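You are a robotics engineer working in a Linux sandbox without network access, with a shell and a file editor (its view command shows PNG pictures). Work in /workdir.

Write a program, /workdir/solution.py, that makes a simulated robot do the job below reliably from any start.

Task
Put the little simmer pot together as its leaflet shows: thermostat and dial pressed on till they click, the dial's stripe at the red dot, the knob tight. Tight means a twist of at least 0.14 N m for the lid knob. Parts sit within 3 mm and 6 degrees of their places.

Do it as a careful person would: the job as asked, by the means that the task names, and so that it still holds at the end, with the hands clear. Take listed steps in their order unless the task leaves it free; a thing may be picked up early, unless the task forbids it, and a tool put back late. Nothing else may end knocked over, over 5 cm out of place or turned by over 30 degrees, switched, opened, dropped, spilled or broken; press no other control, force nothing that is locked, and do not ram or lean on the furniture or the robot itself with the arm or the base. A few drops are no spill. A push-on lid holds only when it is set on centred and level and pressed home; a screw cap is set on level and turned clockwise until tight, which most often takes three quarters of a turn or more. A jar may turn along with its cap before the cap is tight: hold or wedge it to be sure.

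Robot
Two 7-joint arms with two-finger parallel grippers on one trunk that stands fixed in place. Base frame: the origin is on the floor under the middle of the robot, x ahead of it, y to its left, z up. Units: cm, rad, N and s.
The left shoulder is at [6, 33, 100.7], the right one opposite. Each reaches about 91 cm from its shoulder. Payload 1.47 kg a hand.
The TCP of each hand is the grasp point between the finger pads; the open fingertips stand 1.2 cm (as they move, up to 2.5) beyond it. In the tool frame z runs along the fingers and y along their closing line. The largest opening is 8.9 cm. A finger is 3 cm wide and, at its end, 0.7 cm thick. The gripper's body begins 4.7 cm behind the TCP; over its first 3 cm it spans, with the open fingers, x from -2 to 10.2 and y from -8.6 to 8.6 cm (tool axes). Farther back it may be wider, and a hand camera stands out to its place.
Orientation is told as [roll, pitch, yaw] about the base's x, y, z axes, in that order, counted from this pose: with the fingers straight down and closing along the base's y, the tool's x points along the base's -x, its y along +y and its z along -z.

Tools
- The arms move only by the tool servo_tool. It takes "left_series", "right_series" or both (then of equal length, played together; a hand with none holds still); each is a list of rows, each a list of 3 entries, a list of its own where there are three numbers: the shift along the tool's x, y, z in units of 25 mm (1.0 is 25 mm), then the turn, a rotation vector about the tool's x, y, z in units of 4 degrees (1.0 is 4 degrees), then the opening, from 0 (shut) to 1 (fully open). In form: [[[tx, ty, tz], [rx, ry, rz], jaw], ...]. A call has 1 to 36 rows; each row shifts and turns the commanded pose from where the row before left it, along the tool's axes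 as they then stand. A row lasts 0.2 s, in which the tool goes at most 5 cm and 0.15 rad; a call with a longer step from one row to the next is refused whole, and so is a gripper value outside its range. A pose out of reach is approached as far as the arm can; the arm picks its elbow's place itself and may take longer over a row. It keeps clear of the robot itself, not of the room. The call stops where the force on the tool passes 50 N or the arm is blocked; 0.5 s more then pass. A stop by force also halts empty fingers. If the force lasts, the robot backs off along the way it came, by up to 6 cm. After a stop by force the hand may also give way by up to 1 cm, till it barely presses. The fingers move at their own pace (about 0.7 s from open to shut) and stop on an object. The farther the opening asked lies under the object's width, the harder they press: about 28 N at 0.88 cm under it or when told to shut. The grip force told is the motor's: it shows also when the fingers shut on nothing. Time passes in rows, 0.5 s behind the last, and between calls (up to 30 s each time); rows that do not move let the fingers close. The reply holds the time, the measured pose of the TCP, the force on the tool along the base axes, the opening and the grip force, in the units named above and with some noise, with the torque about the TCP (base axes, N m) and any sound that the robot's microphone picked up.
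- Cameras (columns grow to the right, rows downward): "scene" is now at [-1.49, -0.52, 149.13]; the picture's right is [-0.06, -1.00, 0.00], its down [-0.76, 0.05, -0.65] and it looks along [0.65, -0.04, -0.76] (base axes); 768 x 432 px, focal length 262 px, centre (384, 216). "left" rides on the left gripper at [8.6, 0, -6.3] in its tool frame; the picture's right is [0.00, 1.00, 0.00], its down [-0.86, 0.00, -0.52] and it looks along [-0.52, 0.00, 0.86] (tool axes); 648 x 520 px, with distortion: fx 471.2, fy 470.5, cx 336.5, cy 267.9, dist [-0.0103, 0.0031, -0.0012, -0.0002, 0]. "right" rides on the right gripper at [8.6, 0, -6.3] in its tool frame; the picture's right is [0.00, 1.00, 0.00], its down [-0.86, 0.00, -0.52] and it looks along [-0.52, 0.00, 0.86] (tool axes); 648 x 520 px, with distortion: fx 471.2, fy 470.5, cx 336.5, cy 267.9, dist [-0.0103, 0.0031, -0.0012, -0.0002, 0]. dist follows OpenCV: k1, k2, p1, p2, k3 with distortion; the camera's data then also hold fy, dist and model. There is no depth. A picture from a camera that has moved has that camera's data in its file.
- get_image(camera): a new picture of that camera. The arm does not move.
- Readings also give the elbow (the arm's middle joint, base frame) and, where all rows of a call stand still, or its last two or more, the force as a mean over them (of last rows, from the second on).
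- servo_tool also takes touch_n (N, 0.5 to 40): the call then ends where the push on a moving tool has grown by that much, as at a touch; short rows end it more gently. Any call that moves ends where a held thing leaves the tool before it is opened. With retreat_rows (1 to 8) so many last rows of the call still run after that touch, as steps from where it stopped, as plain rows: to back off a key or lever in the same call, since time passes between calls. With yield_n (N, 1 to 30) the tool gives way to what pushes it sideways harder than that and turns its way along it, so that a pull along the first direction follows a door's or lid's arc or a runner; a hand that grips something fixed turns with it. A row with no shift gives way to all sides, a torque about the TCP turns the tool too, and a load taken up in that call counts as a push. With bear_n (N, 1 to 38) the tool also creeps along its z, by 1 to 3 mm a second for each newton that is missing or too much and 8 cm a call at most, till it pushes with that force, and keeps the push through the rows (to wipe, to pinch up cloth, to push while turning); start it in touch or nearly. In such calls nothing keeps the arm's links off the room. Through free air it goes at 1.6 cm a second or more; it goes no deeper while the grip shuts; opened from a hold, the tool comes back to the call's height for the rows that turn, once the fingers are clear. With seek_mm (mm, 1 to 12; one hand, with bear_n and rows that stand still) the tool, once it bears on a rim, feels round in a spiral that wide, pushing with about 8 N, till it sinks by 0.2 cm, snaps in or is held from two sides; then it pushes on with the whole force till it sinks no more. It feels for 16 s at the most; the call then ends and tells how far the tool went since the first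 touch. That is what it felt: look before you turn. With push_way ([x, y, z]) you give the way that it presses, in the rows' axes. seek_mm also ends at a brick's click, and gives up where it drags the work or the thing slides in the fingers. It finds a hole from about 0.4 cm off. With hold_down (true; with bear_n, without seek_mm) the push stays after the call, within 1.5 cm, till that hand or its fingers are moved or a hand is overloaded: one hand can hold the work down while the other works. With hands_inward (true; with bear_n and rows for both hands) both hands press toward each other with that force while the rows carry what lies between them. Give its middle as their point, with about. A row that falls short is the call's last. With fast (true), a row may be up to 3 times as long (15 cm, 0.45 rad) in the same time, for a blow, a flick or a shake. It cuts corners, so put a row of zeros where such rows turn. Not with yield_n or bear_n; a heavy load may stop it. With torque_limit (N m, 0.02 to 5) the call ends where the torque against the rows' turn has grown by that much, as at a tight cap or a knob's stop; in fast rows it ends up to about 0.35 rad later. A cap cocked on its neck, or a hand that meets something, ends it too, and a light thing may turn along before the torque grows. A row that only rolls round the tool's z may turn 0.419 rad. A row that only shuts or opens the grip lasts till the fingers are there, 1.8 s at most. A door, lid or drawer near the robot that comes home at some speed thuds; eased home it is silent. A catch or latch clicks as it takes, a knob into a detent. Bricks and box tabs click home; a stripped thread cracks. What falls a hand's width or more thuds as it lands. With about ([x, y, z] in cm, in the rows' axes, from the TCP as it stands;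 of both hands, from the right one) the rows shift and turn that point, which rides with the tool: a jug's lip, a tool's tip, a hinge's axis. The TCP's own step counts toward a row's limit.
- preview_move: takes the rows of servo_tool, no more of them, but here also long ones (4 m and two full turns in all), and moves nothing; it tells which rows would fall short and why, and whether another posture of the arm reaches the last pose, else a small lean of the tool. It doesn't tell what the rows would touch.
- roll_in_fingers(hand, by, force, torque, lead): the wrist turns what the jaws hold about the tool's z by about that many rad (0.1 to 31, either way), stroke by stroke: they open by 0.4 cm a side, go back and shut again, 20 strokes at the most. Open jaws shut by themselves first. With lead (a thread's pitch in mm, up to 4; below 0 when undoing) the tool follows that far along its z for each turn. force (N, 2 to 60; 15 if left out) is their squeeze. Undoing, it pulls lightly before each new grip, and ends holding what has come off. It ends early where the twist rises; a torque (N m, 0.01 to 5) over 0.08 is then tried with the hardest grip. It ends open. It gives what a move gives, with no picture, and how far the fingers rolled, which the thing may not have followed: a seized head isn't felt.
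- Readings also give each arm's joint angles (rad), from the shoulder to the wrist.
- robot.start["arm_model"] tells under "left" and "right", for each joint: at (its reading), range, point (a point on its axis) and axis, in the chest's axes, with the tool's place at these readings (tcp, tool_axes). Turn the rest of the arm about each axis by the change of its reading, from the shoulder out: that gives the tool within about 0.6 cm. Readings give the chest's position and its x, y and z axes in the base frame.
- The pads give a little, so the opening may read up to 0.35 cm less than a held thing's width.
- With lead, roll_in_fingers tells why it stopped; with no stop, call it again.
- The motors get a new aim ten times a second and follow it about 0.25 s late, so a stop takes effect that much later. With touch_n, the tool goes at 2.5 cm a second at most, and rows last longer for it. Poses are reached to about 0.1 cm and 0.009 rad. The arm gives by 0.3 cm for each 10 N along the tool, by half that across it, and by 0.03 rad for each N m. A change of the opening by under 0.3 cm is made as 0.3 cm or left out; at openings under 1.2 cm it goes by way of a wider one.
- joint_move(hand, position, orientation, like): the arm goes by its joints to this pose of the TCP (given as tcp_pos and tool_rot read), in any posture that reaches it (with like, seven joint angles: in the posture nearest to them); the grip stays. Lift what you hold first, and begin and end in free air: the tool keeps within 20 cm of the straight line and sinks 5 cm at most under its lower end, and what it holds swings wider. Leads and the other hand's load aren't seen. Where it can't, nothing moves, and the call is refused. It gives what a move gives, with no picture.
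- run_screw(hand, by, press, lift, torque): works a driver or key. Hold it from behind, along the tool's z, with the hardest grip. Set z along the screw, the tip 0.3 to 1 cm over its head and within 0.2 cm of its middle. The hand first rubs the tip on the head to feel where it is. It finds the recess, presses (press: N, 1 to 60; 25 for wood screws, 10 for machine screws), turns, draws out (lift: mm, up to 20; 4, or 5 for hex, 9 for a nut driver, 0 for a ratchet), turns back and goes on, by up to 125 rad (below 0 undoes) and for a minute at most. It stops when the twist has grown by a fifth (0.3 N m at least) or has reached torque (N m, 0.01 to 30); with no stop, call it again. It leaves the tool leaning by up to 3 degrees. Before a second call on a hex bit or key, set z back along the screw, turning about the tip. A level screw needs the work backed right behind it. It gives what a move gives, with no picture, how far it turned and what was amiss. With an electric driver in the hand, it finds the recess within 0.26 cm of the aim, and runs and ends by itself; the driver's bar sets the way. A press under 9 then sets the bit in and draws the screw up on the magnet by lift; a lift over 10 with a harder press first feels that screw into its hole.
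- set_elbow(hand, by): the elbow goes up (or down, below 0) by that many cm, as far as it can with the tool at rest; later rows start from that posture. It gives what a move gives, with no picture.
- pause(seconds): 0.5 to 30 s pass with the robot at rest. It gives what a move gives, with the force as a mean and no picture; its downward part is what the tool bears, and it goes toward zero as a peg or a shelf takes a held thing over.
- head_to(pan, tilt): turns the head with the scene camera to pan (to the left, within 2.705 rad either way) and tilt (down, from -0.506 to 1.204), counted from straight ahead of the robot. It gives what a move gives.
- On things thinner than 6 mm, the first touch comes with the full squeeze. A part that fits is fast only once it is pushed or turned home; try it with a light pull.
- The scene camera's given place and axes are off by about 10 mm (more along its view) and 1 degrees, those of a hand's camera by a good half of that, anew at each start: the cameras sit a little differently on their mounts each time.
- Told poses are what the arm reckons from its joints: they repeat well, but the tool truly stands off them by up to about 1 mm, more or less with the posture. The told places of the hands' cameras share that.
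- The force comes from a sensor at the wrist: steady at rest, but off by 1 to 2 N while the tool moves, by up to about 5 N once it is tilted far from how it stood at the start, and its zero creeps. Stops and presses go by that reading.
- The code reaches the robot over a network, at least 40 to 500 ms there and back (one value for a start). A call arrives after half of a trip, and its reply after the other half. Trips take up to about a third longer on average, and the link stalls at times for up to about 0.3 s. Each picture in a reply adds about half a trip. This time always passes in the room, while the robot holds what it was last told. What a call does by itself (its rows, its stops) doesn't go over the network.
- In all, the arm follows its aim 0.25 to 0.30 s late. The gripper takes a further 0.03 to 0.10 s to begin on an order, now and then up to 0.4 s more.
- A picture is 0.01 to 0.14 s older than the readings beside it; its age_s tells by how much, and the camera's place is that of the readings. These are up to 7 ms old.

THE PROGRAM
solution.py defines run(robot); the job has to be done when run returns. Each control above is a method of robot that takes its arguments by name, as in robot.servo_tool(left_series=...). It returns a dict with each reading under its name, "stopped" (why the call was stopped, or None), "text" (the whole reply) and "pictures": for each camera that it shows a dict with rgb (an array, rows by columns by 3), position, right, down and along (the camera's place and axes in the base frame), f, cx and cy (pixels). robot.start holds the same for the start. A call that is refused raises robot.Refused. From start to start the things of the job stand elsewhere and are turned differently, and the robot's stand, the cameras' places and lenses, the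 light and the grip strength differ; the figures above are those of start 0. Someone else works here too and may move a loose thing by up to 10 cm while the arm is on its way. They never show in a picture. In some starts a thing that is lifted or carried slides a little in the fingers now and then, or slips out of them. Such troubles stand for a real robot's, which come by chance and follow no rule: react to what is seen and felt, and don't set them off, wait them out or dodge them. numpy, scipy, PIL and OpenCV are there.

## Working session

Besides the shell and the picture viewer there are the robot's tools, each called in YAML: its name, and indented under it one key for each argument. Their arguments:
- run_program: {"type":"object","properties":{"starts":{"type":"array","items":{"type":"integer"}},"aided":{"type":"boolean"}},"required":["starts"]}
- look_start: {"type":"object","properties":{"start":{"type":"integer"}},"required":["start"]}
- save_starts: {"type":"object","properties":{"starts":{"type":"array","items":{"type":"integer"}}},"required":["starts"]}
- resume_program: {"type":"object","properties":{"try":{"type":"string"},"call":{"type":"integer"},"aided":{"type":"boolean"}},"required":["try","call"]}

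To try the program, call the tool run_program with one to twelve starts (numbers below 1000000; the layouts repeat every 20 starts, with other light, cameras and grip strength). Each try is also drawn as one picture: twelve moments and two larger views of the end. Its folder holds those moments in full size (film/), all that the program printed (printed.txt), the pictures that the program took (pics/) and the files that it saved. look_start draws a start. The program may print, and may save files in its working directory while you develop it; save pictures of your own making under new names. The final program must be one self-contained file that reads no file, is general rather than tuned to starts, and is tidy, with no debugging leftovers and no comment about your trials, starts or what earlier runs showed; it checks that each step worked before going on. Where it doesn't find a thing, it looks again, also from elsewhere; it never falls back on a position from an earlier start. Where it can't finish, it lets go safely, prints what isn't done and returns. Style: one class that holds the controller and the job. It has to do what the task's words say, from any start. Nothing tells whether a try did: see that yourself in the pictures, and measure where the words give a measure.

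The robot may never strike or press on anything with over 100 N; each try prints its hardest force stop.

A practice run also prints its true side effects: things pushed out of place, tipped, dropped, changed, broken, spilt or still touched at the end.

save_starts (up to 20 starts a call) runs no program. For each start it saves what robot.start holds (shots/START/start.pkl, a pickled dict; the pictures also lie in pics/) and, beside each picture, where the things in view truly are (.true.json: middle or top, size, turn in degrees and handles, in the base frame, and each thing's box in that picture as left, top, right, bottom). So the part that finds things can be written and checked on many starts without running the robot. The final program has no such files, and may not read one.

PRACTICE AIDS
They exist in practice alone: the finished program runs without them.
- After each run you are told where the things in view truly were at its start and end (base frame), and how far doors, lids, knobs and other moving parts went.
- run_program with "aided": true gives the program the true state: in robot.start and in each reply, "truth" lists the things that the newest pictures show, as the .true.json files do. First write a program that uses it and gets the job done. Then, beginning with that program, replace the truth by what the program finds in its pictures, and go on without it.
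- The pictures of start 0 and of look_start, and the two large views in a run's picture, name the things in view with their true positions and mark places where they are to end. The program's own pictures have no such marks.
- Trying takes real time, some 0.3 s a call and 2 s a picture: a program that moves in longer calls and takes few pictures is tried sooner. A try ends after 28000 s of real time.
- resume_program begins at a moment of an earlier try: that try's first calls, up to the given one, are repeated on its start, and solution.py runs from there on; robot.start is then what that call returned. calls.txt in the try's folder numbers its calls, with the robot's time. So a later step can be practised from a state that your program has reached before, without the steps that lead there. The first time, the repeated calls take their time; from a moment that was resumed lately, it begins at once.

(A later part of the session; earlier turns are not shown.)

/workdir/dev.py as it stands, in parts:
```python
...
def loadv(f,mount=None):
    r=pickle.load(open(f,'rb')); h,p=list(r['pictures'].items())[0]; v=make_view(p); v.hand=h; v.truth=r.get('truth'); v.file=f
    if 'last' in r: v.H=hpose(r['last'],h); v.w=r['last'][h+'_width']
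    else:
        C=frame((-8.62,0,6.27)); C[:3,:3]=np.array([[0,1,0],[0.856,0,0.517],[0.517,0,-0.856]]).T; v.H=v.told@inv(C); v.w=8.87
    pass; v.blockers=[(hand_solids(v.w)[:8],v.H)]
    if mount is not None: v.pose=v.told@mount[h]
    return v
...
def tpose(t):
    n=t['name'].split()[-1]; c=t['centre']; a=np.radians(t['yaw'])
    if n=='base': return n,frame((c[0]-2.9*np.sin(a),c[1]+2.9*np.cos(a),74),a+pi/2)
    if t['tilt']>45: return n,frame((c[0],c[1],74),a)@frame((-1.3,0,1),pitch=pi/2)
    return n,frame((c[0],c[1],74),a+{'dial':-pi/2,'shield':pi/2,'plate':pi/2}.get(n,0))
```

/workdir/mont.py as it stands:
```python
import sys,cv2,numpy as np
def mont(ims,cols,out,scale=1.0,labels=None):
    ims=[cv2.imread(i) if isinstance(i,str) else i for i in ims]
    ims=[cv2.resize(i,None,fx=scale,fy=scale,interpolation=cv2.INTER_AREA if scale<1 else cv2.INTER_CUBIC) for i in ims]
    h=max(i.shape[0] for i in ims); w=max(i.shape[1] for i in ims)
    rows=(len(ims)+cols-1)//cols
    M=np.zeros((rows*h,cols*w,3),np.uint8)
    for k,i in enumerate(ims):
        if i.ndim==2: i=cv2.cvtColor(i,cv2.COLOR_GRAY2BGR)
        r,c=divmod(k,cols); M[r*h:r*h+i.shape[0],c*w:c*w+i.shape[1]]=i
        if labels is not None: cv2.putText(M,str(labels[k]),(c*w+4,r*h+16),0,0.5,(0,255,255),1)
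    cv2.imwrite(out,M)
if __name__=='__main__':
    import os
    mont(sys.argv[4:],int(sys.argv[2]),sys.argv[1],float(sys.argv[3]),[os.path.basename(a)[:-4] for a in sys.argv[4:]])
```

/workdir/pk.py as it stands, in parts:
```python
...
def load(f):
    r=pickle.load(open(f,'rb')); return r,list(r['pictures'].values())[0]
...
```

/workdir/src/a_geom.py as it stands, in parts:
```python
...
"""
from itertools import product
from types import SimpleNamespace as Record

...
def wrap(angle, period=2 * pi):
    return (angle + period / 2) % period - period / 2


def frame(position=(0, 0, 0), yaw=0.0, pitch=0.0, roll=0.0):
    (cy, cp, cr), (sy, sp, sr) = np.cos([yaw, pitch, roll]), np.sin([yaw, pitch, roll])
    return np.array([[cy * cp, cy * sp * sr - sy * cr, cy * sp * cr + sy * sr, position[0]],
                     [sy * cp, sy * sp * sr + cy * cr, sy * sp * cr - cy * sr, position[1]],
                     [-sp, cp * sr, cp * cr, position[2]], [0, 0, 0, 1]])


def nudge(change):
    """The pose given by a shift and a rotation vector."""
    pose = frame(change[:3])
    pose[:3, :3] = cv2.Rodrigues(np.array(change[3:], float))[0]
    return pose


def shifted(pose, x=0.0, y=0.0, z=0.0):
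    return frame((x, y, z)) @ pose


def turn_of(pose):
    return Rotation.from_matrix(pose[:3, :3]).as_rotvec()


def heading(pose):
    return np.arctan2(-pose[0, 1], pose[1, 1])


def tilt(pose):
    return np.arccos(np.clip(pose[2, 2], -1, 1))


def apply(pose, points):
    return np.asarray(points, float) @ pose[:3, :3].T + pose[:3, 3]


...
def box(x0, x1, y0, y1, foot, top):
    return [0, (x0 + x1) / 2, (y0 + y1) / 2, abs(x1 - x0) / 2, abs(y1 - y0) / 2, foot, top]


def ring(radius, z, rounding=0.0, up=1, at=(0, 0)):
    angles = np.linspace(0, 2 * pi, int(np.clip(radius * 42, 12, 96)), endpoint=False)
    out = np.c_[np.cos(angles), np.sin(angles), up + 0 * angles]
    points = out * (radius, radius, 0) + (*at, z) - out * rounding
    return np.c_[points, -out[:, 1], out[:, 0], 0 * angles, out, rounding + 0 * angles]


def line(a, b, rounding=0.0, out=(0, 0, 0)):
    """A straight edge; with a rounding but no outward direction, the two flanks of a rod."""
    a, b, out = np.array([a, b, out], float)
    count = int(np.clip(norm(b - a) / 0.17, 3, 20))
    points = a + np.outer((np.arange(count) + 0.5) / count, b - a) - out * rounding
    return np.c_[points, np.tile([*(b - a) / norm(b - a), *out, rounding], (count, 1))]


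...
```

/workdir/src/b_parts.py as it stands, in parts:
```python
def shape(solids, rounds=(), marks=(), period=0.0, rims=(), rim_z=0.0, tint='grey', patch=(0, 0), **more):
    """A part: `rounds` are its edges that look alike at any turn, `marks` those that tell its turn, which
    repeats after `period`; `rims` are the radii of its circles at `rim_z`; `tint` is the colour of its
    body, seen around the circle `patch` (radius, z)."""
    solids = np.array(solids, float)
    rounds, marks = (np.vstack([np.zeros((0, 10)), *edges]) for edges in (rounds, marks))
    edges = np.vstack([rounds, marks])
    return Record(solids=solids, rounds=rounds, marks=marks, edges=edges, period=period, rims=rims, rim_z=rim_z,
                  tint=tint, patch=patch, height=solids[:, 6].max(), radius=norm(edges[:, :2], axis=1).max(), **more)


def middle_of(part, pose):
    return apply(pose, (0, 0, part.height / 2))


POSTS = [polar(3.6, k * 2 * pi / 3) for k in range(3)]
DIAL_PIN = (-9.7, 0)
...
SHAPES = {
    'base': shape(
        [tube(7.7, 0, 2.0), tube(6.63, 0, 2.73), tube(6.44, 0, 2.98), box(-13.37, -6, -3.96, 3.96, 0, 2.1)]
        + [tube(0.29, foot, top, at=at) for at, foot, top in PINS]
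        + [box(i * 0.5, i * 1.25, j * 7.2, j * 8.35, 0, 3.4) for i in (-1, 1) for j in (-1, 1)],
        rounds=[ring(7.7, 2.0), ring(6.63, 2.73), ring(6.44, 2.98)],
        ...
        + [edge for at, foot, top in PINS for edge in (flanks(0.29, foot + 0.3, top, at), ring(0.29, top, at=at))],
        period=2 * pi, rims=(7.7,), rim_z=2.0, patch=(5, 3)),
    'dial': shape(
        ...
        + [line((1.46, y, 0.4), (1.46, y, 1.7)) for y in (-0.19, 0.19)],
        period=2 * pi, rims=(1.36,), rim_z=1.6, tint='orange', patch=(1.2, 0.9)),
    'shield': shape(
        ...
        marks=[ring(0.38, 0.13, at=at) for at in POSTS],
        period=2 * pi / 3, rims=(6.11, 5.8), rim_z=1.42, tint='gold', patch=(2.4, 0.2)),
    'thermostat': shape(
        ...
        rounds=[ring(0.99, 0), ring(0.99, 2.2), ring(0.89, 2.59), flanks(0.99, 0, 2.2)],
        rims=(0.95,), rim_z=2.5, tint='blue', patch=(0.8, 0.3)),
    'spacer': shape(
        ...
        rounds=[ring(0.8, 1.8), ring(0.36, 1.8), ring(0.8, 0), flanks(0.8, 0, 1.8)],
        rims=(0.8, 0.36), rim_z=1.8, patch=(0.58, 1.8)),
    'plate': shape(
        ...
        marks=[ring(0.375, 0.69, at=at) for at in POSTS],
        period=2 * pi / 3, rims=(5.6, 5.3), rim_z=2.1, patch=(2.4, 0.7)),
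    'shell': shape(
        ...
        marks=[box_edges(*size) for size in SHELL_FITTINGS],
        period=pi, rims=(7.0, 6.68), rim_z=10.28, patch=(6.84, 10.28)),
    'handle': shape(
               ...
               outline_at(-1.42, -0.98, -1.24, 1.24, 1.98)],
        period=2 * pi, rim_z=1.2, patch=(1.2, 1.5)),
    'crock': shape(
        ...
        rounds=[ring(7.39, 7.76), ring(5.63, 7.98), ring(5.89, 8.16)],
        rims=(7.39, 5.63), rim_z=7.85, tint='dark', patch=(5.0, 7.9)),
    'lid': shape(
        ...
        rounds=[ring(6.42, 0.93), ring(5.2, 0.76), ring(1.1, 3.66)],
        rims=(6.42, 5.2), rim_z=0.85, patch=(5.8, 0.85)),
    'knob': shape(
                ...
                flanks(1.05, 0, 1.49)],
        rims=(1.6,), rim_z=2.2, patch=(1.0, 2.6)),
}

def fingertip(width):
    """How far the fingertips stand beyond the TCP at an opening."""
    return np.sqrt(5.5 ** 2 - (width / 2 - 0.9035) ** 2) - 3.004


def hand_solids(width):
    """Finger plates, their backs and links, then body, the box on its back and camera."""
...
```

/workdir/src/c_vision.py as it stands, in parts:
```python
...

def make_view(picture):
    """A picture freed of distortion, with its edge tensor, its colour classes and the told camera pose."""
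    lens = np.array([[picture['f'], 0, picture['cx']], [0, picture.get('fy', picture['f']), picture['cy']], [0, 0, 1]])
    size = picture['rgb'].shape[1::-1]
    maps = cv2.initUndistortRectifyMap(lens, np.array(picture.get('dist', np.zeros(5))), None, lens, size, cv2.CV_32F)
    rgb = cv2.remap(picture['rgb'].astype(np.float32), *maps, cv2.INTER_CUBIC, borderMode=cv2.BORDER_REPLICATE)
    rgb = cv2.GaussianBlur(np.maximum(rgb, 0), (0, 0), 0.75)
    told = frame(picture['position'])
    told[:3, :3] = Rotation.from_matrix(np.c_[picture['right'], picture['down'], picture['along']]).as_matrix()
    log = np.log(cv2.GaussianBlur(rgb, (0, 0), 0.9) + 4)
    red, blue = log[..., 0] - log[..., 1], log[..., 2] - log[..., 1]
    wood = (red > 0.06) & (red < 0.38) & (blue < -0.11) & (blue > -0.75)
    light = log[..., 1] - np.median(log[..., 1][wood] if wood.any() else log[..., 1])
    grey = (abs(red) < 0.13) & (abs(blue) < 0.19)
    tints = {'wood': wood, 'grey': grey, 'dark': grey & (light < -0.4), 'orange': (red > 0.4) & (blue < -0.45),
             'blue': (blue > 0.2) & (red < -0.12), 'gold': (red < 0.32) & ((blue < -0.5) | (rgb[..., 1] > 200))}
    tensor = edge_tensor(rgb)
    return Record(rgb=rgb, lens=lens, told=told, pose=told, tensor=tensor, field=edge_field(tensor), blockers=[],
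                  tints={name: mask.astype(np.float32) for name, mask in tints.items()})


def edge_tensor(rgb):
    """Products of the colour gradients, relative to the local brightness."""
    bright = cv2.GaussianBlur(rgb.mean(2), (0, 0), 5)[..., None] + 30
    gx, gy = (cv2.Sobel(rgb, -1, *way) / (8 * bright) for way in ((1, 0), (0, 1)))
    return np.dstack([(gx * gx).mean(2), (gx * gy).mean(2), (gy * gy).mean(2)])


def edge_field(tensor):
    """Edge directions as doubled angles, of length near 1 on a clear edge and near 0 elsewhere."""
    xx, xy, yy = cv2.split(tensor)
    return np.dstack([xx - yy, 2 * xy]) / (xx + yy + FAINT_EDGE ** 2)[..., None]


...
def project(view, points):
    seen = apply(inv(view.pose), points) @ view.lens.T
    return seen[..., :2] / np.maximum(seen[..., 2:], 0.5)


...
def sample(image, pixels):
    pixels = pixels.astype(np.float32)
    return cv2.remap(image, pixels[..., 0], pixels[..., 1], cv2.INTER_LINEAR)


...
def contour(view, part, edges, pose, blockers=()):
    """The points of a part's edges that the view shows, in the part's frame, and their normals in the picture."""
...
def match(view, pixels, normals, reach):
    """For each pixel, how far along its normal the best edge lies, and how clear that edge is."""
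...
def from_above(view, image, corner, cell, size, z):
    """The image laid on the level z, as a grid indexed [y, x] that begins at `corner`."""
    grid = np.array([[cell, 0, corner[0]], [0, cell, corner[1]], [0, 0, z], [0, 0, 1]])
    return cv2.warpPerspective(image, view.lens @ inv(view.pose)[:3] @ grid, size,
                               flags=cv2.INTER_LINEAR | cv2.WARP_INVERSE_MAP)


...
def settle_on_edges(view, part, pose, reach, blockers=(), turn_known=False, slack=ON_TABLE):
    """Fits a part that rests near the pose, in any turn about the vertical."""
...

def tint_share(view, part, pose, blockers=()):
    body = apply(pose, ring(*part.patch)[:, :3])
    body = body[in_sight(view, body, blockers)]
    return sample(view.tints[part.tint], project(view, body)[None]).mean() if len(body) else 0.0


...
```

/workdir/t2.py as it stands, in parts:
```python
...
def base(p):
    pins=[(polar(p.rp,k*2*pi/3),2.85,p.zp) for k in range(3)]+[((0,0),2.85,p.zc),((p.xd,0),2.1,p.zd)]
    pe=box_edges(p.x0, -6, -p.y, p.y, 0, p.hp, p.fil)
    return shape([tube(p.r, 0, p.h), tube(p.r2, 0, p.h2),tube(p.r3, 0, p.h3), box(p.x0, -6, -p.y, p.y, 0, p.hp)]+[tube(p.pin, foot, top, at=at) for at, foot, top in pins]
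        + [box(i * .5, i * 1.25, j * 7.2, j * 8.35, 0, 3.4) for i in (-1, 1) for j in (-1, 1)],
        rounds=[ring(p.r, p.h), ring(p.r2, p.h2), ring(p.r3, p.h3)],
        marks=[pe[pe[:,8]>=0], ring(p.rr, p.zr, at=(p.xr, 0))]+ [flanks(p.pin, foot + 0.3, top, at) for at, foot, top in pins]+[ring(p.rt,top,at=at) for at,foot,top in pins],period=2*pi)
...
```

```bash
cd /workdir; python3 - <<'E'
s=open('src/a_geom.py').read()
s=s.replace("from itertools import product\n","from functools import cache\nfrom itertools import product\n")
s=s.replace('''def heading(pose):''','''def between(a, b, share):
    """The pose that lies a share of the way from a to b."""
    step = inv(a) @ b
    return a @ nudge(share * np.r_[step[:3, 3], turn_of(step)])


def heading(pose):''')
open('src/a_geom.py','w').write(s)

s=open('src/c_vision.py').read()
a=s.index("def make_view"); b=s.index("def edge_tensor")
s=s[:a]+'''def make_view(picture, blockers):
    """A picture freed of distortion, with its edges and the told camera pose."""
    lens = np.array([[picture['f'], 0, picture['cx']], [0, picture.get('fy', picture['f']), picture['cy']], [0, 0, 1]])
    size = picture['rgb'].shape[1::-1]
    maps = cv2.initUndistortRectifyMap(lens, np.array(picture.get('dist', np.zeros(5))), None, lens, size, cv2.CV_32F)
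    rgb = cv2.remap(picture['rgb'].astype(np.float32), *maps, cv2.INTER_CUBIC, borderMode=cv2.BORDER_REPLICATE)
    rgb = cv2.GaussianBlur(np.maximum(rgb, 0), (0, 0), 0.75)
    told = frame(picture['position'])
    told[:3, :3] = Rotation.from_matrix(np.c_[picture['right'], picture['down'], picture['along']]).as_matrix()
    log, tensor = np.log(cv2.GaussianBlur(rgb, (0, 0), 0.9) + 4), edge_tensor(rgb)
    return Record(rgb=rgb, hue=log[..., ::2] - log[..., 1:2], lens=lens, told=told, tensor=tensor,
                  field=edge_field(tensor), blockers=blockers)


def correct(view, mount, cast):
    """Sets the view's true pose and sorts its colours, given how the camera sits and how it renders grey."""
    red, blue = cv2.split(view.hue - np.float32(cast))
    light = view.rgb[..., 1]
    wood, grey = (red > 0.09) & (red < 0.38) & (blue < -0.24) & (blue > -0.75), (abs(red) < 0.13) & (abs(blue) < 0.2)
    tints = {'wood': wood, 'grey': grey, 'dark': grey & (light < 0.67 * np.median(light[wood | grey])),
             'orange': (red > 0.4) & (blue < -0.45), 'blue': (blue > 0.2) & (red < -0.12),
             'gold': (red < 0.34) & ((blue < -0.52) | (light > 200))}
    view.pose, view.tints = view.told @ mount, {name: mask.astype(np.float32) for name, mask in tints.items()}
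    return view


'''+s[b:]
s=s.rstrip()+'''


def calibrate(views, part, poses):
    """From the part's pose in each view, finds where it truly stands and how the camera sits on its mount."""
    first, unknowns = poses[0], np.zeros(10)

    def solution(values):
        return frame(first[:3, 3] + values[:3], heading(first) + values[3]), nudge(values[4:])

    def misses(values):
        pose, mount = solution(values)
        for view in views:
            view.pose = view.told @ mount
        return np.concatenate([values[4:] / (0.5, 0.5, 0.5, 0.02, 0.02, 0.02)] + [
            clear * ((project(view, apply(pose, points)) * normals).sum(1) - found)
            for view, points, normals, found, clear in matches])

    for reach in (2, 4, 2):
        matches = []
        for view, pose in zip(views, poses):
            points, normals = contour(view, part, part.edges, pose)
            pixels = project(view, apply(pose, points))
            offsets, clear = match(view, pixels, normals, reach)
            matches.append((view, points, normals, (pixels * normals).sum(1) + offsets, clear))
        for loss in ('soft_l1', 'cauchy'):
            unknowns = least_squares(misses, unknowns, loss=loss).x
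        error = np.median(abs(misses(unknowns)))
        poses = [solution(unknowns)[0]] * len(views)
    return *solution(unknowns), error


def bare_table(views, corner, cell, size, z):
    """A grid of the level z: 1 where wood was seen, -1 where only something else was, else 0."""
    wood = sum(from_above(view, cv2.blur(view.tints['wood'], (3, 3)), corner, cell, size, z) for view in views)
    seen = sum(from_above(view, np.ones_like(view.tints['wood']), corner, cell, size, z) for view in views)
    return np.where(seen > 0.9, 2 * np.minimum(wood, 1) - 1, 0).astype(np.float32)


def map_table(views, base):
    """The table's area (x0, x1, y0, y1) and the pose of the middle of the leaflet's foot."""
    cell, half = 0.5, 140
    offsets = (np.arange(2 * half + 1) - half) * cell
    bare = bare_table(views, base[:2, 3] + offsets[0], cell, (len(offsets),) * 2, base[2, 3])

    def brink(profile, side, nearest, farthest):
        fall = side * np.convolve(profile, np.repeat((-1, 1), 6) * -1, 'same')
        return offsets[np.where((side * offsets > nearest) & (side * offsets < farthest), fall, -99).argmax()] - cell / 2

    front = brink(bare[abs(offsets) < 40].mean(0), -1, 15, 40)
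    right, left = (brink(bare[:, abs(offsets) < 15].mean(1), side, 35, 65) for side in (-1, 1))
    x, y = np.meshgrid(*2 * [offsets[abs(offsets) < LEAFLET_WIDTH / 2 + 4]])
    best = []
    for yaw in np.arange(-0.24, 0.25, 0.02):
        behind, along = x * np.cos(yaw) + y * np.sin(yaw), abs(y * np.cos(yaw) - x * np.sin(yaw))
        foot = np.where(along < LEAFLET_WIDTH / 2, -np.sign(behind), 2.0 * (behind > 0)) * (abs(behind) < 2.5)
        score = cv2.filter2D(bare, -1, foot) - 1e6 * ~np.outer(abs(offsets) < 20, (offsets > 8) & (offsets < 35))
        row, column = np.unravel_index(score.argmax(), score.shape)
        best.append((score.max(), offsets[column], offsets[row], yaw))
    _, ahead, aside, yaw = max(best)
    return (np.array((front, ahead + 20, right, left)) + np.repeat(base[:2, 3], 2),
            frame(base[:3, 3] + (ahead, aside, 0), yaw))
'''
open('src/c_vision.py','w').write(s)
s=open('src/b_parts.py').read()
s=s.replace('''

def fingertip''','''LEAFLET_WIDTH = 42.0


def fingertip''',1)
open('src/b_parts.py','w').write(s)
s=open('dev.py').read()
s=s.replace("v=make_view(p);","v=correct(make_view(p,[]),np.eye(4),(0,0));")
open('dev.py','w').write(s)
E
cat > t7.py <<'E'
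from dev import *
ims=[]
for d in sorted(glob.glob('runs/009*')):
    V=[loadv(f) for f in sorted(glob.glob(d+'/*survey.pkl')+glob.glob(d+'/*cal.pkl'))]; part=SHAPES['base']
    P=[tpose(t) for t in V[0].truth if 'base' in t['name']][0][1]
    for h in('right','left'):
        t0=time.time(); C=[v for v in V if v.hand==h and '_cal' in v.file]
        F=[settle_on_edges(v,part,shifted(P,1,-0.5),2.5,turn_known=True,slack=(1,1,1,.02,.02,.3)) for v in C]
        B,m,e=calibrate(C,part,[f[0] for f in F])
        cast=np.median(np.vstack([sample(v.hue,project(v,apply(B,ring(*part.patch)[:,:3]))[None])[0] for v in C]),0)
        print(d,h,np.array([f[1] for f in F]),B[:3,3]-P[:3,3],round(e,2),cast,m[:3,3],np.degrees(turn_of(m)),round(time.time()-t0,1))
        for v in V:
            if v.hand==h: correct(v,m,cast)
    area,L=map_table(V,B); print(area,area[2:]-B[1,3],L[:2,3],np.degrees(heading(L)),[(t['centre'],t['yaw']) for v in V for t in v.truth if 'leaf' in t['name']][:1])
    im=cv2.cvtColor((127+127*bare_table(V,(15,-70),0.5,(190,270),74)).astype('u1'),cv2.COLOR_GRAY2BGR)
    px=lambda p:tuple(int(round(a)) for a in (np.array(p[:2])-(15,-70))*2)
    cv2.rectangle(im,px(area[::2]),px(area[1::2]),(0,0,255)); cv2.line(im,px(apply(L,(0,-21,0))),px(apply(L,(0,21,0))),(0,255,0))
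    ims.append(np.ascontiguousarray(im.transpose(1,0,2)[::-1,::-1]))
mont(ims,3,'v/a.png',1.7)
E
python3 t7.py
```

```text
runs/009_start20 right [0.59 0.63 0.71 0.72] [-0.07 -0.09  0.06] 0.27 [0.01 0.06] [-0.02  0.04  0.11] [ 0.8  -0.31 -0.18] 0.2
runs/009_start20 left [0.51 0.49 0.5  0.45] [-0.04  0.2   0.11] 0.23 [-0.03  0.07] [ 0.28 -0.17  0.47] [ 0.2  -0.36  0.37] 0.2
[ 28.21 104.46 -45.5   45.  ] [-45.75  44.75] [84.46 -4.75] -5.729577951308236 [([93.9, -5.5, 87.3], -97.0)]
runs/009_start28 right [0.68 0.72 0.74 0.81] [ 0.01 -0.02  0.07] 0.23 [-0.01 -0.  ] [-0.17 -0.11  0.17] [ 0.29 -0.78 -0.64] 0.2
runs/009_start28 left [0.73 0.69 0.73 0.76] [-0.06  0.02  0.05] 0.23 [-0.02  0.  ] [0.43 0.19 0.2 ] [0.26 0.07 0.1 ] 0.2
[ 18.29  96.04 -38.98  42.02] [-35.75  45.25] [76.04 -9.73] -6.875493541569882 [([85.1, -10.6, 87.3], -96.0)]
runs/009_start31 right [0.74 0.66 0.73 0.52] [-0.05 -0.01  0.07] 0.27 [-0.03  0.04] [ 0.47  0.65 -0.38] [ 0.72  0.03 -0.14] 0.2
runs/009_start31 left [0.7  0.67 0.67 0.73] [0.03 0.09 0.05] 0.25 [-0.06  0.07] [ 0.46 -0.18  0.21] [-0.77  0.11  0.03] 0.2
[ 19.28  99.53 -59.36  30.64] [-46.75  43.25] [ 79.53 -10.11] -9.167324722093174 [([88.6, -12.3, 87.3], -99.0)]
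runs/009_start33 right [0.34 0.28 0.26 0.34] [-0.27  0.14 -1.55] 0.28 [ 0.03 -0.08] [-0.16  0.47  1.4 ] [ 3.09 -1.01 -0.83] 0.3
runs/009_start33 left [0.41 0.62 0.59 0.36] [ 0.03 -0.08  0.1 ] 0.24 [ 0.04 -0.06] [ 0.4  -0.64  0.44] [-0.08 -0.4  -1.09] 0.3
[ 31.77 104.02 -63.58  36.42] [-64.75  35.25] [84.02 -2.33] 11.459155902616454 [([93.4, -2.7, 87.3], -79.0)]
runs/009_start35 right [0.74 0.52 0.52 0.3 ] [-0.07 -0.15 -0.  ] 0.24 [-0.01 -0.01] [0.11 0.32 0.6 ] [0.04 0.5  0.05] 0.3
runs/009_start35 left [0.3  0.29 0.29 0.26] [ 0.33 -0.08  0.59] 0.2 [-0.01  0.06] [-0.45 -0.23 -0.61] [ 0.17 -0.62  1.63] 0.3
[ 33.18 105.93 -43.18  45.32] [-43.75  44.75] [85.93 -0.43] 5.729577951308224 [([93.5, 1.7, 87.3], -81.0)]
runs/009_start36 right [0.56 0.73 0.76 0.57] [-0.18 -0.03  0.08] 0.24 [0.01 0.03] [-0.18  0.01 -0.59] [-0.16 -0.28 -0.34] 0.2
runs/009_start36 left [0.68 0.42 0.47 0.46] [-0.01 -0.15  0.13] 0.28 [-0.    0.05] [ 0.15  0.29 -0.67] [ 0.14  0.04 -0.38] 0.2
[ 17.04  80.79 -37.8   47.7 ] [-38.25  47.25] [60.79  4.95] -4.58366236104659 [([70.3, 3.9, 87.3], -95.0)]
```

```bash
cd /workdir; python3 - <<'E'
s=open('src/c_vision.py').read()
s=s.replace("np.repeat((-1, 1), 6) * -1","np.repeat((-1, 1), 6)")
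s=s.replace('''def tint_share''','''def settle_roughly(view, part, pose, reach, turn_known):
    """The same for a camera whose place is known only roughly."""
    return max((settle_on_edges(view, part, shifted(pose, z=z), reach, (), turn_known, (1, 1, 1, 0.02, 0.02, 0.3))
                for z in (-1.2, -0.6, 0, 0.6, 1.2)), key=lambda pair: pair[1])


def tint_share''',1)
open('src/c_vision.py','w').write(s)
s=open('t7.py').read()
s=s.replace("settle_on_edges(v,part,shifted(P,1,-0.5),2.5,turn_known=True,slack=(1,1,1,.02,.02,.3))","settle_roughly(v,part,shifted(P,1,-0.5),2.5,True)")
open('t7.py','w').write(s)
E
python3 t7.py
```

```text
runs/009_start20 right [0.7  0.64 0.71 0.72] [-0.07 -0.09  0.06] 0.27 [0.01 0.06] [-0.02  0.04  0.11] [ 0.8  -0.31 -0.18] 0.7
runs/009_start20 left [0.74 0.61 0.74 0.79] [-0.04  0.2   0.1 ] 0.23 [-0.03  0.07] [ 0.28 -0.17  0.47] [ 0.2  -0.34  0.34] 0.7
[ 40.71 104.46 -49.    51.  ] [-49.25  50.75] [84.46 -4.75] -5.729577951308236 [([93.9, -5.5, 87.3], -97.0)]
runs/009_start28 right [0.75 0.72 0.74 0.81] [ 0.01 -0.02  0.07] 0.23 [-0.01 -0.  ] [-0.17 -0.11  0.17] [ 0.29 -0.79 -0.64] 0.7
runs/009_start28 left [0.73 0.69 0.73 0.76] [-0.06  0.02  0.05] 0.23 [-0.02  0.  ] [0.43 0.19 0.2 ] [0.25 0.07 0.1 ] 0.7
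[ 30.79  96.04 -53.98  45.52] [-50.75  48.75] [76.04 -9.73] -6.875493541569882 [([85.1, -10.6, 87.3], -96.0)]
runs/009_start31 right [0.74 0.66 0.73 0.75] [-0.05 -0.01  0.07] 0.27 [-0.03  0.04] [ 0.47  0.65 -0.38] [ 0.72  0.03 -0.14] 0.7
runs/009_start31 left [0.7  0.67 0.67 0.73] [0.03 0.09 0.05] 0.25 [-0.06  0.07] [ 0.46 -0.18  0.21] [-0.77  0.11  0.03] 0.7
[ 35.78  99.53 -63.86  36.14] [-51.25  48.75] [ 79.53 -10.11] -9.167324722093174 [([88.6, -12.3, 87.3], -99.0)]
runs/009_start33 right [0.74 0.64 0.65 0.75] [-0.21  0.11  0.11] 0.25 [ 0.03 -0.08] [-0.48 -0.31  1.3 ] [-0.14  0.21 -0.57] 0.7
runs/009_start33 left [0.71 0.68 0.69 0.74] [ 0.03 -0.08  0.1 ] 0.24 [ 0.04 -0.06] [ 0.4  -0.64  0.44] [-0.08 -0.4  -1.07] 0.7
[ 40.77 104.52 -63.58  36.42] [-64.75  35.25] [84.52 -4.33] 11.459155902616454 [([93.4, -2.7, 87.3], -79.0)]
runs/009_start35 right [0.74 0.64 0.64 0.75] [-0.07 -0.15 -0.  ] 0.24 [-0.01 -0.01] [0.11 0.32 0.59] [0.04 0.51 0.02] 0.7
runs/009_start35 left [0.71 0.64 0.64 0.75] [ 0.12 -0.02  0.03] 0.28 [-0.01  0.06] [-0.68 -0.23  1.18] [ 0.47  0.47 -1.13] 0.7
[ 40.96 104.71 -49.12  50.88] [-49.75  50.25] [84.71  0.13] 9.167324722093163 [([93.5, 1.7, 87.3], -81.0)]
runs/009_start36 right [0.77 0.73 0.76 0.78] [-0.18 -0.03  0.08] 0.24 [0.01 0.03] [-0.18  0.01 -0.59] [-0.16 -0.28 -0.34] 0.7
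runs/009_start36 left [0.7  0.56 0.67 0.74] [-0.01 -0.15  0.13] 0.28 [-0.    0.05] [ 0.15  0.29 -0.67] [ 0.14  0.03 -0.37] 0.7
[ 21.04  80.79 -48.8   50.7 ] [-49.25  50.25] [60.79  4.95] -4.58366236104659 [([70.3, 3.9, 87.3], -95.0)]
```

```bash
cd /workdir; sed -i 's/for z in (-1.2, -0.6, 0, 0.6, 1.2))/for z in np.arange(-3, 4) * 0.6)/' src/c_vision.py
python3 - <<'E'
s=open('/workdir/src/b_parts.py').read()
rep={
"period=2 * pi, rims=(7.7,), rim_z=2.0, patch=(5, 3)),":"period=2 * pi, rims=(7.7,), rim_z=2.0, patch=(5, 3), least=0.45),",
"tint='orange', patch=(1.2, 0.9)),":"tint='orange', patch=(1.2, 0.9), least=0.35,\n        grasps=all_round(2.8, 0.45)),",
"tint='gold', patch=(2.4, 0.2)),":"tint='gold', patch=(2.4, 0.2), least=0.38,\n        grasps=all_round(0.4, 0.42, 5.95)),",
"tint='blue', patch=(0.8, 0.3)),":"tint='blue', patch=(0.8, 0.3), least=0.5, grasps=all_round(2.0, 0.9)),",
"rims=(0.8, 0.36), rim_z=1.8, patch=(0.58, 1.8)),":"rims=(0.8, 0.36), rim_z=1.8, patch=(0.58, 1.8), least=0.5, grasps=all_round(1.6, 0.5)),",
"rim_z=2.1, patch=(2.4, 0.7)),":"rim_z=2.1, patch=(2.4, 0.7), least=0.38,\n        grasps=all_round(0.4, 0.98, 5.45)),",
"rim_z=10.28, patch=(6.84, 10.28)),":"rim_z=10.28, patch=(6.84, 10.28), least=0.33,\n        grasps=all_round(0.4, 8.0, 6.84)),",
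"rim_z=1.2, patch=(1.2, 1.5)),":"rim_z=1.2, patch=(1.2, 1.5), least=0.55,\n        grasps=[(frame((0.63, 0, 0.5), yaw), 4.1) for yaw in (0, pi)]\n        + [(frame((0, 0, 0.5), yaw), 3.6) for yaw in (-pi / 2, pi / 2)]),",
"tint='dark', patch=(5.0, 7.9)),":"tint='dark', patch=(5.0, 7.9), least=0.38,\n        grasps=all_round(1.9, 6.5, 6.45)),",
"rim_z=0.85, patch=(5.8, 0.85)),":"rim_z=0.85, patch=(5.8, 0.85), least=0.48, grasps=all_round(2.2, 2.55)),",
"rims=(1.6,), rim_z=2.2, patch=(1.0, 2.6)),":"rims=(1.6,), rim_z=2.2, patch=(1.0, 2.6), least=0.5, grasps=all_round(3.2, 1.1)),",
}
for a,b in rep.items():
    assert s.count(a)==1,a
    s=s.replace(a,b)
s=s.replace('''def middle_of''','''def all_round(width, z, aside=0.0):
    """The grasps of a round part: where the fingertips' middle goes, and how wide the part is there."""
    return [(frame(yaw=yaw) @ frame((0, y, z)), width) for yaw in TURNS for y in {-aside, aside}]


def middle_of''',1)
s=s.replace("POSTS = [","TURNS = np.arange(24) * pi / 12\nPOSTS = [",1)
s=s.replace('''    body, seen around the circle `patch` (radius, z)."""''','''    body, seen around the circle `patch` (radius, z); `least` is the share of its edges that has to be found."""''')
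s=s.replace('''LEAFLET_WIDTH = 42.0
''','''LEAFLET_WIDTH = 42.0
LEAFLET = np.array([box(z / 2 - 1.2, 19, -23.5, 23.5, 0, z + 2) for z in range(0, 25, 2)])


def step(kind, host, seat, depth):
    """A step of the leaflet: a part goes to a seat on its host, the last `depth` cm straight down."""
    return Record(kind=kind, host=host, seat=seat, depth=depth)


STEPS = [step('dial', 'base', frame((*DIAL_PIN, 2.1), pi), 1.2),
         step('shield', 'base', frame((0, 0, 2.98)), 2.7),
         step('thermostat', 'base', frame((0, 0, 2.98)), 1.3),
         *[step('spacer', 'base', frame((*at, 3.11)), 2.6) for at in POSTS],
         step('plate', 'base', frame((0, 0, 4.91)), 0.8),
         step('shell', 'base', frame((0, 0, 2.0), pi / 2), 5.1),
         *[step('handle', 'shell', frame(yaw=yaw) @ frame((9.04, 0, 7.68)), 2.7) for yaw in (0, pi)],
         step('crock', 'shell', frame((0, 0, 3.6)), 6.8),
         step('lid', 'crock', frame((0, 0, 7.3)), 1.0),
         step('knob', 'lid', frame((0, 0, 3.66)), 1.2)]
COUNTS = {kind: sum(each.kind == kind for each in STEPS) for kind in SHAPES}
''')
s=s.rstrip()+'''


@cache
def hand_points(width):
    """Points all over a hand, closer together on its fingers."""
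    points = []
    for _, x, y, a, b, foot, top in hand_solids(width):
        ends = ((x - a, x + a), (y - b, y + b), (foot, top))
        spacing = 0.55 if foot < 2 else 1.6
        points += product(*(np.linspace(low, high, int((high - low) / spacing) + 2) for low, high in ends))
    return np.array(points)


def rests_of(kind):
    """The ways in which a part may lie on the table."""
    part = SHAPES[kind]
    rests = [np.eye(4)]
    if kind in ('thermostat', 'spacer'):
        rests.append(frame((-part.height / 2, 0, part.radius), pitch=pi / 2))
    return rests


def grips_of(thing):
    """The poses, in a thing's own frame, in which a hand can take it as it lies, each with its width there."""
    part, pitches = thing.part, (0, 0.15, 0.3, 0.45, 0.6, 0.75, -0.15, -0.3)
    grasps, rest = part.grasps, np.eye(4)
    if tilt(thing.pose) > 1:
        rest = rests_of(thing.kind)[1]
        grasps = [(frame((x, 0, 0.35), yaw), 2 * part.radius) for x in (0.3, 0.7) for yaw in (0, pi)]
        pitches = (-0.35, -0.2, 0, 0.2, 0.9, 1.05)
    for (place, width), pitch in product(grasps, pitches):
        rise = fingertip(width) * np.cos(pitch) + 1.5 * abs(np.sin(pitch))
        yield inv(rest) @ place @ frame((1.4 * np.sin(pitch), 0, rise), pitch=pitch), width


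'''
open('/workdir/src/b_parts.py','w').write(s)
E
cat > src/d_arm.py <<'E'


# ----------------------------------------------------------------------------------------------- arms

SIDES = {'right': -1, 'left': 1}
FLIP = np.diag([-1.0, 1, -1, 1])
FULLY_OPEN = 8.9
CAMERA, SIGHT = np.array((-8.62, 0, 6.27)), np.array((0.517, 0, -0.856))
JOINT_LOW, JOINT_HIGH = np.array((-2.9, -1.9, -1, 0.3, -2.2, 0.3, -2.8)), np.array((2.9, 1.9, 1, 2.95, 2.2, 2.9, 2.8))
LONGEST_REACH = 63.3


def make_arm(start, hand):
    model, chest = start['arm_model'][hand], frame(start['chest position'])
    chest[:3, :3] = np.array(start['chest axes']).T
    tool = frame(model['tcp'])
    tool[:3, :3] = np.array(model['tool_axes']).T
    points = apply(chest, model['point'])
    return Record(side=SIDES[hand], joints=np.array(model['at']), points=points, shoulder=points[0],
                  axes=np.array(model['axis']) @ chest[:3, :3].T, pose=chest @ tool @ FLIP)


def arm_at(arm, joints):
    """The hand's pose at these joint angles, and a point and the axis of each joint."""
    moved, points, axes = np.eye(4), [], []
    for point, axis, angle in zip(arm.points, arm.axes, joints - arm.joints):
        points.append(apply(moved, point))
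        axes.append(moved[:3, :3] @ axis)
        turn = nudge((*point, *axis * angle))
        turn[:3, 3] -= turn[:3, :3] @ point
        moved = moved @ turn
    return moved @ arm.pose, np.array(points), np.array(axes)


def bearing(arm, point):
    return np.arctan2(point[1] - arm.shoulder[1], point[0] - arm.shoulder[0])


def stretch(arm, pose):
    """About how far the wrist is from the shoulder, and how far it is rolled, with the hand at a pose."""
    x, y, z = apply(inv(pose), arm.shoulder)
    return np.hypot(np.hypot(x, y) - 7.6, z - 24.7), arm.side * np.arctan2(-y, x)


def posture(arm, pose):
    """Joint angles for a pose with the elbow above the arm's line, or None."""
    length, roll = stretch(arm, pose)
    if length > LONGEST_REACH + 1:
        return None
    joints = np.array((-arm.side * bearing(arm, pose[:3, 3]), 0.1, 0, 1.7, 0, 1.3, roll))
    for _ in range(40):
        reached, points, axes = arm_at(arm, joints)
        miss = np.r_[pose[:3, 3] - reached[:3, 3], 30 * turn_of(pose @ inv(reached))]
        if abs(miss).max() < 0.05:
            joints[6] = wrap(joints[6])
            inside = (joints > JOINT_LOW).all() and (joints < JOINT_HIGH).all()
            return joints if inside and norm(points[5] - arm.shoulder) < LONGEST_REACH else None
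        slopes = np.c_[np.cross(axes, reached[:3, 3] - points), 30 * axes].T * (np.arange(7) != 2)
        change = np.linalg.solve(slopes.T @ slopes + 0.3 * np.eye(7), slopes.T @ miss)
        joints += change / max(1, abs(change).max() / 0.4)
    return None


def arm_balls(arm, joints):
    """Balls (middle, radius) that hold the forearm, which bulges to its right, and the wrist."""
    pose, points, axes = arm_at(arm, joints)
    elbow, wrist = points[3], points[5]
    right = -axes[3] * np.sign(axes[3] @ np.cross((0, 0, 1), wrist - arm.shoulder))
    middles = [elbow + 6.1 * right, (elbow + wrist) / 2 + 4.9 * right, elbow, (elbow + wrist) / 2, wrist,
               *apply(pose, [(0, 0, 17), (0, 0, 24)])]
    return np.c_[middles, (7, 7, 7, 7, 7, 5, 5.5)]


def aimed_at(point, span, yaw, pitch):
    """The pose of a hand whose camera looks at the point from that far."""
    return frame(point, yaw, pitch) @ frame(-CAMERA - span * SIGHT)


def rows_along(start, legs, jaw):
    """Rows for servo_tool that go straight to each (pose, longest shift of a row) in turn."""
    rows = []
    for goal, stride in legs:
        whole = inv(start) @ goal
        count = int(max(norm(whole[:3, 3]) / stride, norm(turn_of(whole)) / 0.1)) + 1
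        poses = [between(start, goal, k / count) @ FLIP for k in range(count + 1)]
        for move in (inv(a) @ b for a, b in zip(poses, poses[1:])):
            rows.append([(move[:3, 3] / 2.5).tolist(), (turn_of(move) / np.radians(4)).tolist(), jaw])
        start = goal
    return rows
E
cat > dev.py.new <<'E'
E
rm dev.py.new; sed -i "s/('a_geom.py','b_parts.py','c_vision.py')/('a_geom.py','b_parts.py','c_vision.py','d_arm.py')/" dev.py
cat > t9.py <<'E'
from dev import *
s=pickle.load(open('shots/0/start.pkl','rb')); rng=np.random.default_rng(0)
for h in SIDES:
    arm=make_arm(s,h); t0=time.time(); n=0
    for i in range(14):
        P=frame((rng.uniform(25,75),arm.side*rng.uniform(-5,40),rng.uniform(77,100)),rng.uniform(0,6.28),rng.choice([0,0.3,0.6,1.1,-0.3]))
        q=posture(arm,P); print(h,P[:3,3],round(tilt(P),1),np.array(stretch(arm,P)),None if q is None else (q,round(norm(arm_at(arm,q)[1][5]-arm.shoulder),1),arm_balls(arm,q)[0]-np.r_[arm_at(arm,q)[1][3],0]))
    print((time.time()-t0)/14)
E
python3 t9.py
```

```text
right [56.85 -7.14 77.94] 0.0 [49.47 -2.78] (array([ 0.47,  0.58,  0.  ,  1.82, -0.  ,  0.75, -2.78]), np.float64(49.4), array([ 2.76, -5.44, -0.  ,  7.  ]))
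right [ 70.64 -22.3   93.78] 0.3 [68.18 -0.11] None
right [ 71.75 -31.71  77.06] 0.6 [68.12 -2.3 ] None
right [61.48 -2.9  96.85] 0.0 [59.29  0.24] (array([ 0.5 ,  0.58,  0.  ,  1.24, -0.  ,  1.32,  0.24]), np.float64(59.3), array([ 2.91, -5.36, -0.  ,  7.  ]))
right [ 39.99 -14.02  77.65] 0.0 [31.35  2.87] None
right [ 57.36 -22.69  85.82] 1.1 [70.5  -2.84] None
right [ 74.04 -25.85  91.96] 1.1 [53.67 -1.46] (array([-0.17,  0.68,  0.  ,  1.51,  1.29,  1.13, -2.08]), np.float64(55.2), array([-1.02, -6.01, -0.  ,  7.  ]))
right [ 31.75 -27.47  89.08] 0.3 [22.11  1.54] (array([ 0.43, -0.65,  0.  ,  2.85, -0.36,  0.99,  1.83]), np.float64(22.5), array([ 2.56, -5.54,  0.  ,  7.  ]))
right [ 49.29 -35.03  98.48] 1.1 [26.77  1.24] (array([ 0.36, -0.29,  0.  ,  2.58, -1.39,  1.04,  2.17]), np.float64(30.4), array([ 2.14, -5.71,  0.  ,  7.  ]))
right [ 41.09 -21.74  84.77] 0.6 [24.17  1.33] (array([ 0.53, -0.19,  0.  ,  2.71, -1.03,  0.66,  2.06]), np.float64(26.6), array([ 3.06, -5.28,  0.  ,  7.  ]))
right [69.51 -5.22 91.33] 0.3 [71.22  3.03] None
right [64.35 -5.77 97.16] 0.3 [52.92 -3.07] None
right [41.81 -1.76 87.36] 1.1 [35.72 -1.64] (array([ 0.3 ,  0.26,  0.  ,  2.27,  1.3 ,  1.18, -2.48]), np.float64(38.6), array([ 1.8 , -5.83,  0.  ,  7.  ]))
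right [ 27.6  -13.2   81.57] 0.3 [29.98 -2.99] None
0.0014431987489972795
left [54.02  8.44 92.46] 1.1 [47.75 -1.64] (array([ 0.08,  0.47,  0.  ,  1.81,  1.07,  1.43, -2.3 ]), np.float64(49.5), array([-0.51, -6.08, -0.  ,  7.  ]))
left [43.26 -0.25 91.47] 0.3 [37.69 -2.84] (array([ 0.75, -0.01,  0.  ,  2.31, -0.16,  0.56, -2.73]), np.float64(37.7), array([-4.16, -4.46,  0.  ,  7.  ]))
left [47.02 37.96 88.5 ] 0.3 [42.34 -0.56] (array([-0.04,  0.11,  0.  ,  2.13, -0.16,  1.17, -0.43]), np.float64(42.4), array([ 0.27, -6.09,  0.  ,  7.  ]))
left [74.75 37.7  87.58] 1.1 [64.55  1.73] None
left [49.87 18.82 95.07] 0.3 [35.44 -0.24] (array([ 0.29, -0.19,  0.  ,  2.4 ,  0.12,  0.65, -0.33]), np.float64(35.5), array([-1.74, -5.85,  0.  ,  7.  ]))
left [60.56 36.94 79.64] 1.1 [47.93  1.82] (array([ 0.3 ,  0.72,  0.  ,  1.8 , -1.16,  1.29,  2.49]), np.float64(49.8), array([-1.79, -5.83, -0.  ,  7.  ]))
left [71.37 38.56 77.34] 0.0 [58.   2.2] (array([-0.08,  0.86,  0.  ,  1.33, -0.  ,  0.95,  2.2 ]), np.float64(58.0), array([ 0.51, -6.08, -0.  ,  7.  ]))
left [72.86  1.69 99.37] 0.3 [62.8   2.87] None
left [66.12 16.6  82.34] 0.0 [55.07  2.16] (array([ 0.27,  0.67,  0.  ,  1.52, -0.  ,  0.96,  2.16]), np.float64(55.1), array([-1.61, -5.88, -0.  ,  7.  ]))
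left [38.31 19.25 87.18] 0.3 [21.99  3.1 ] None
left [27.03 27.94 91.13] 0.3 [14.43 -2.64] None
left [25.8  29.11 88.79] 1.1 [38.77  2.89] None
left [28.3  32.86 78.53] 0.3 [11.6  -1.28] None
left [73.3  20.3  82.95] 0.6 [60.51 -1.61] (array([ 0.01,  0.94,  0.  ,  1.11,  0.65,  1.2 , -1.89]), np.float64(60.9), array([-0.04, -6.1 , -0.  ,  7.  ]))
0.001648681504385812
```

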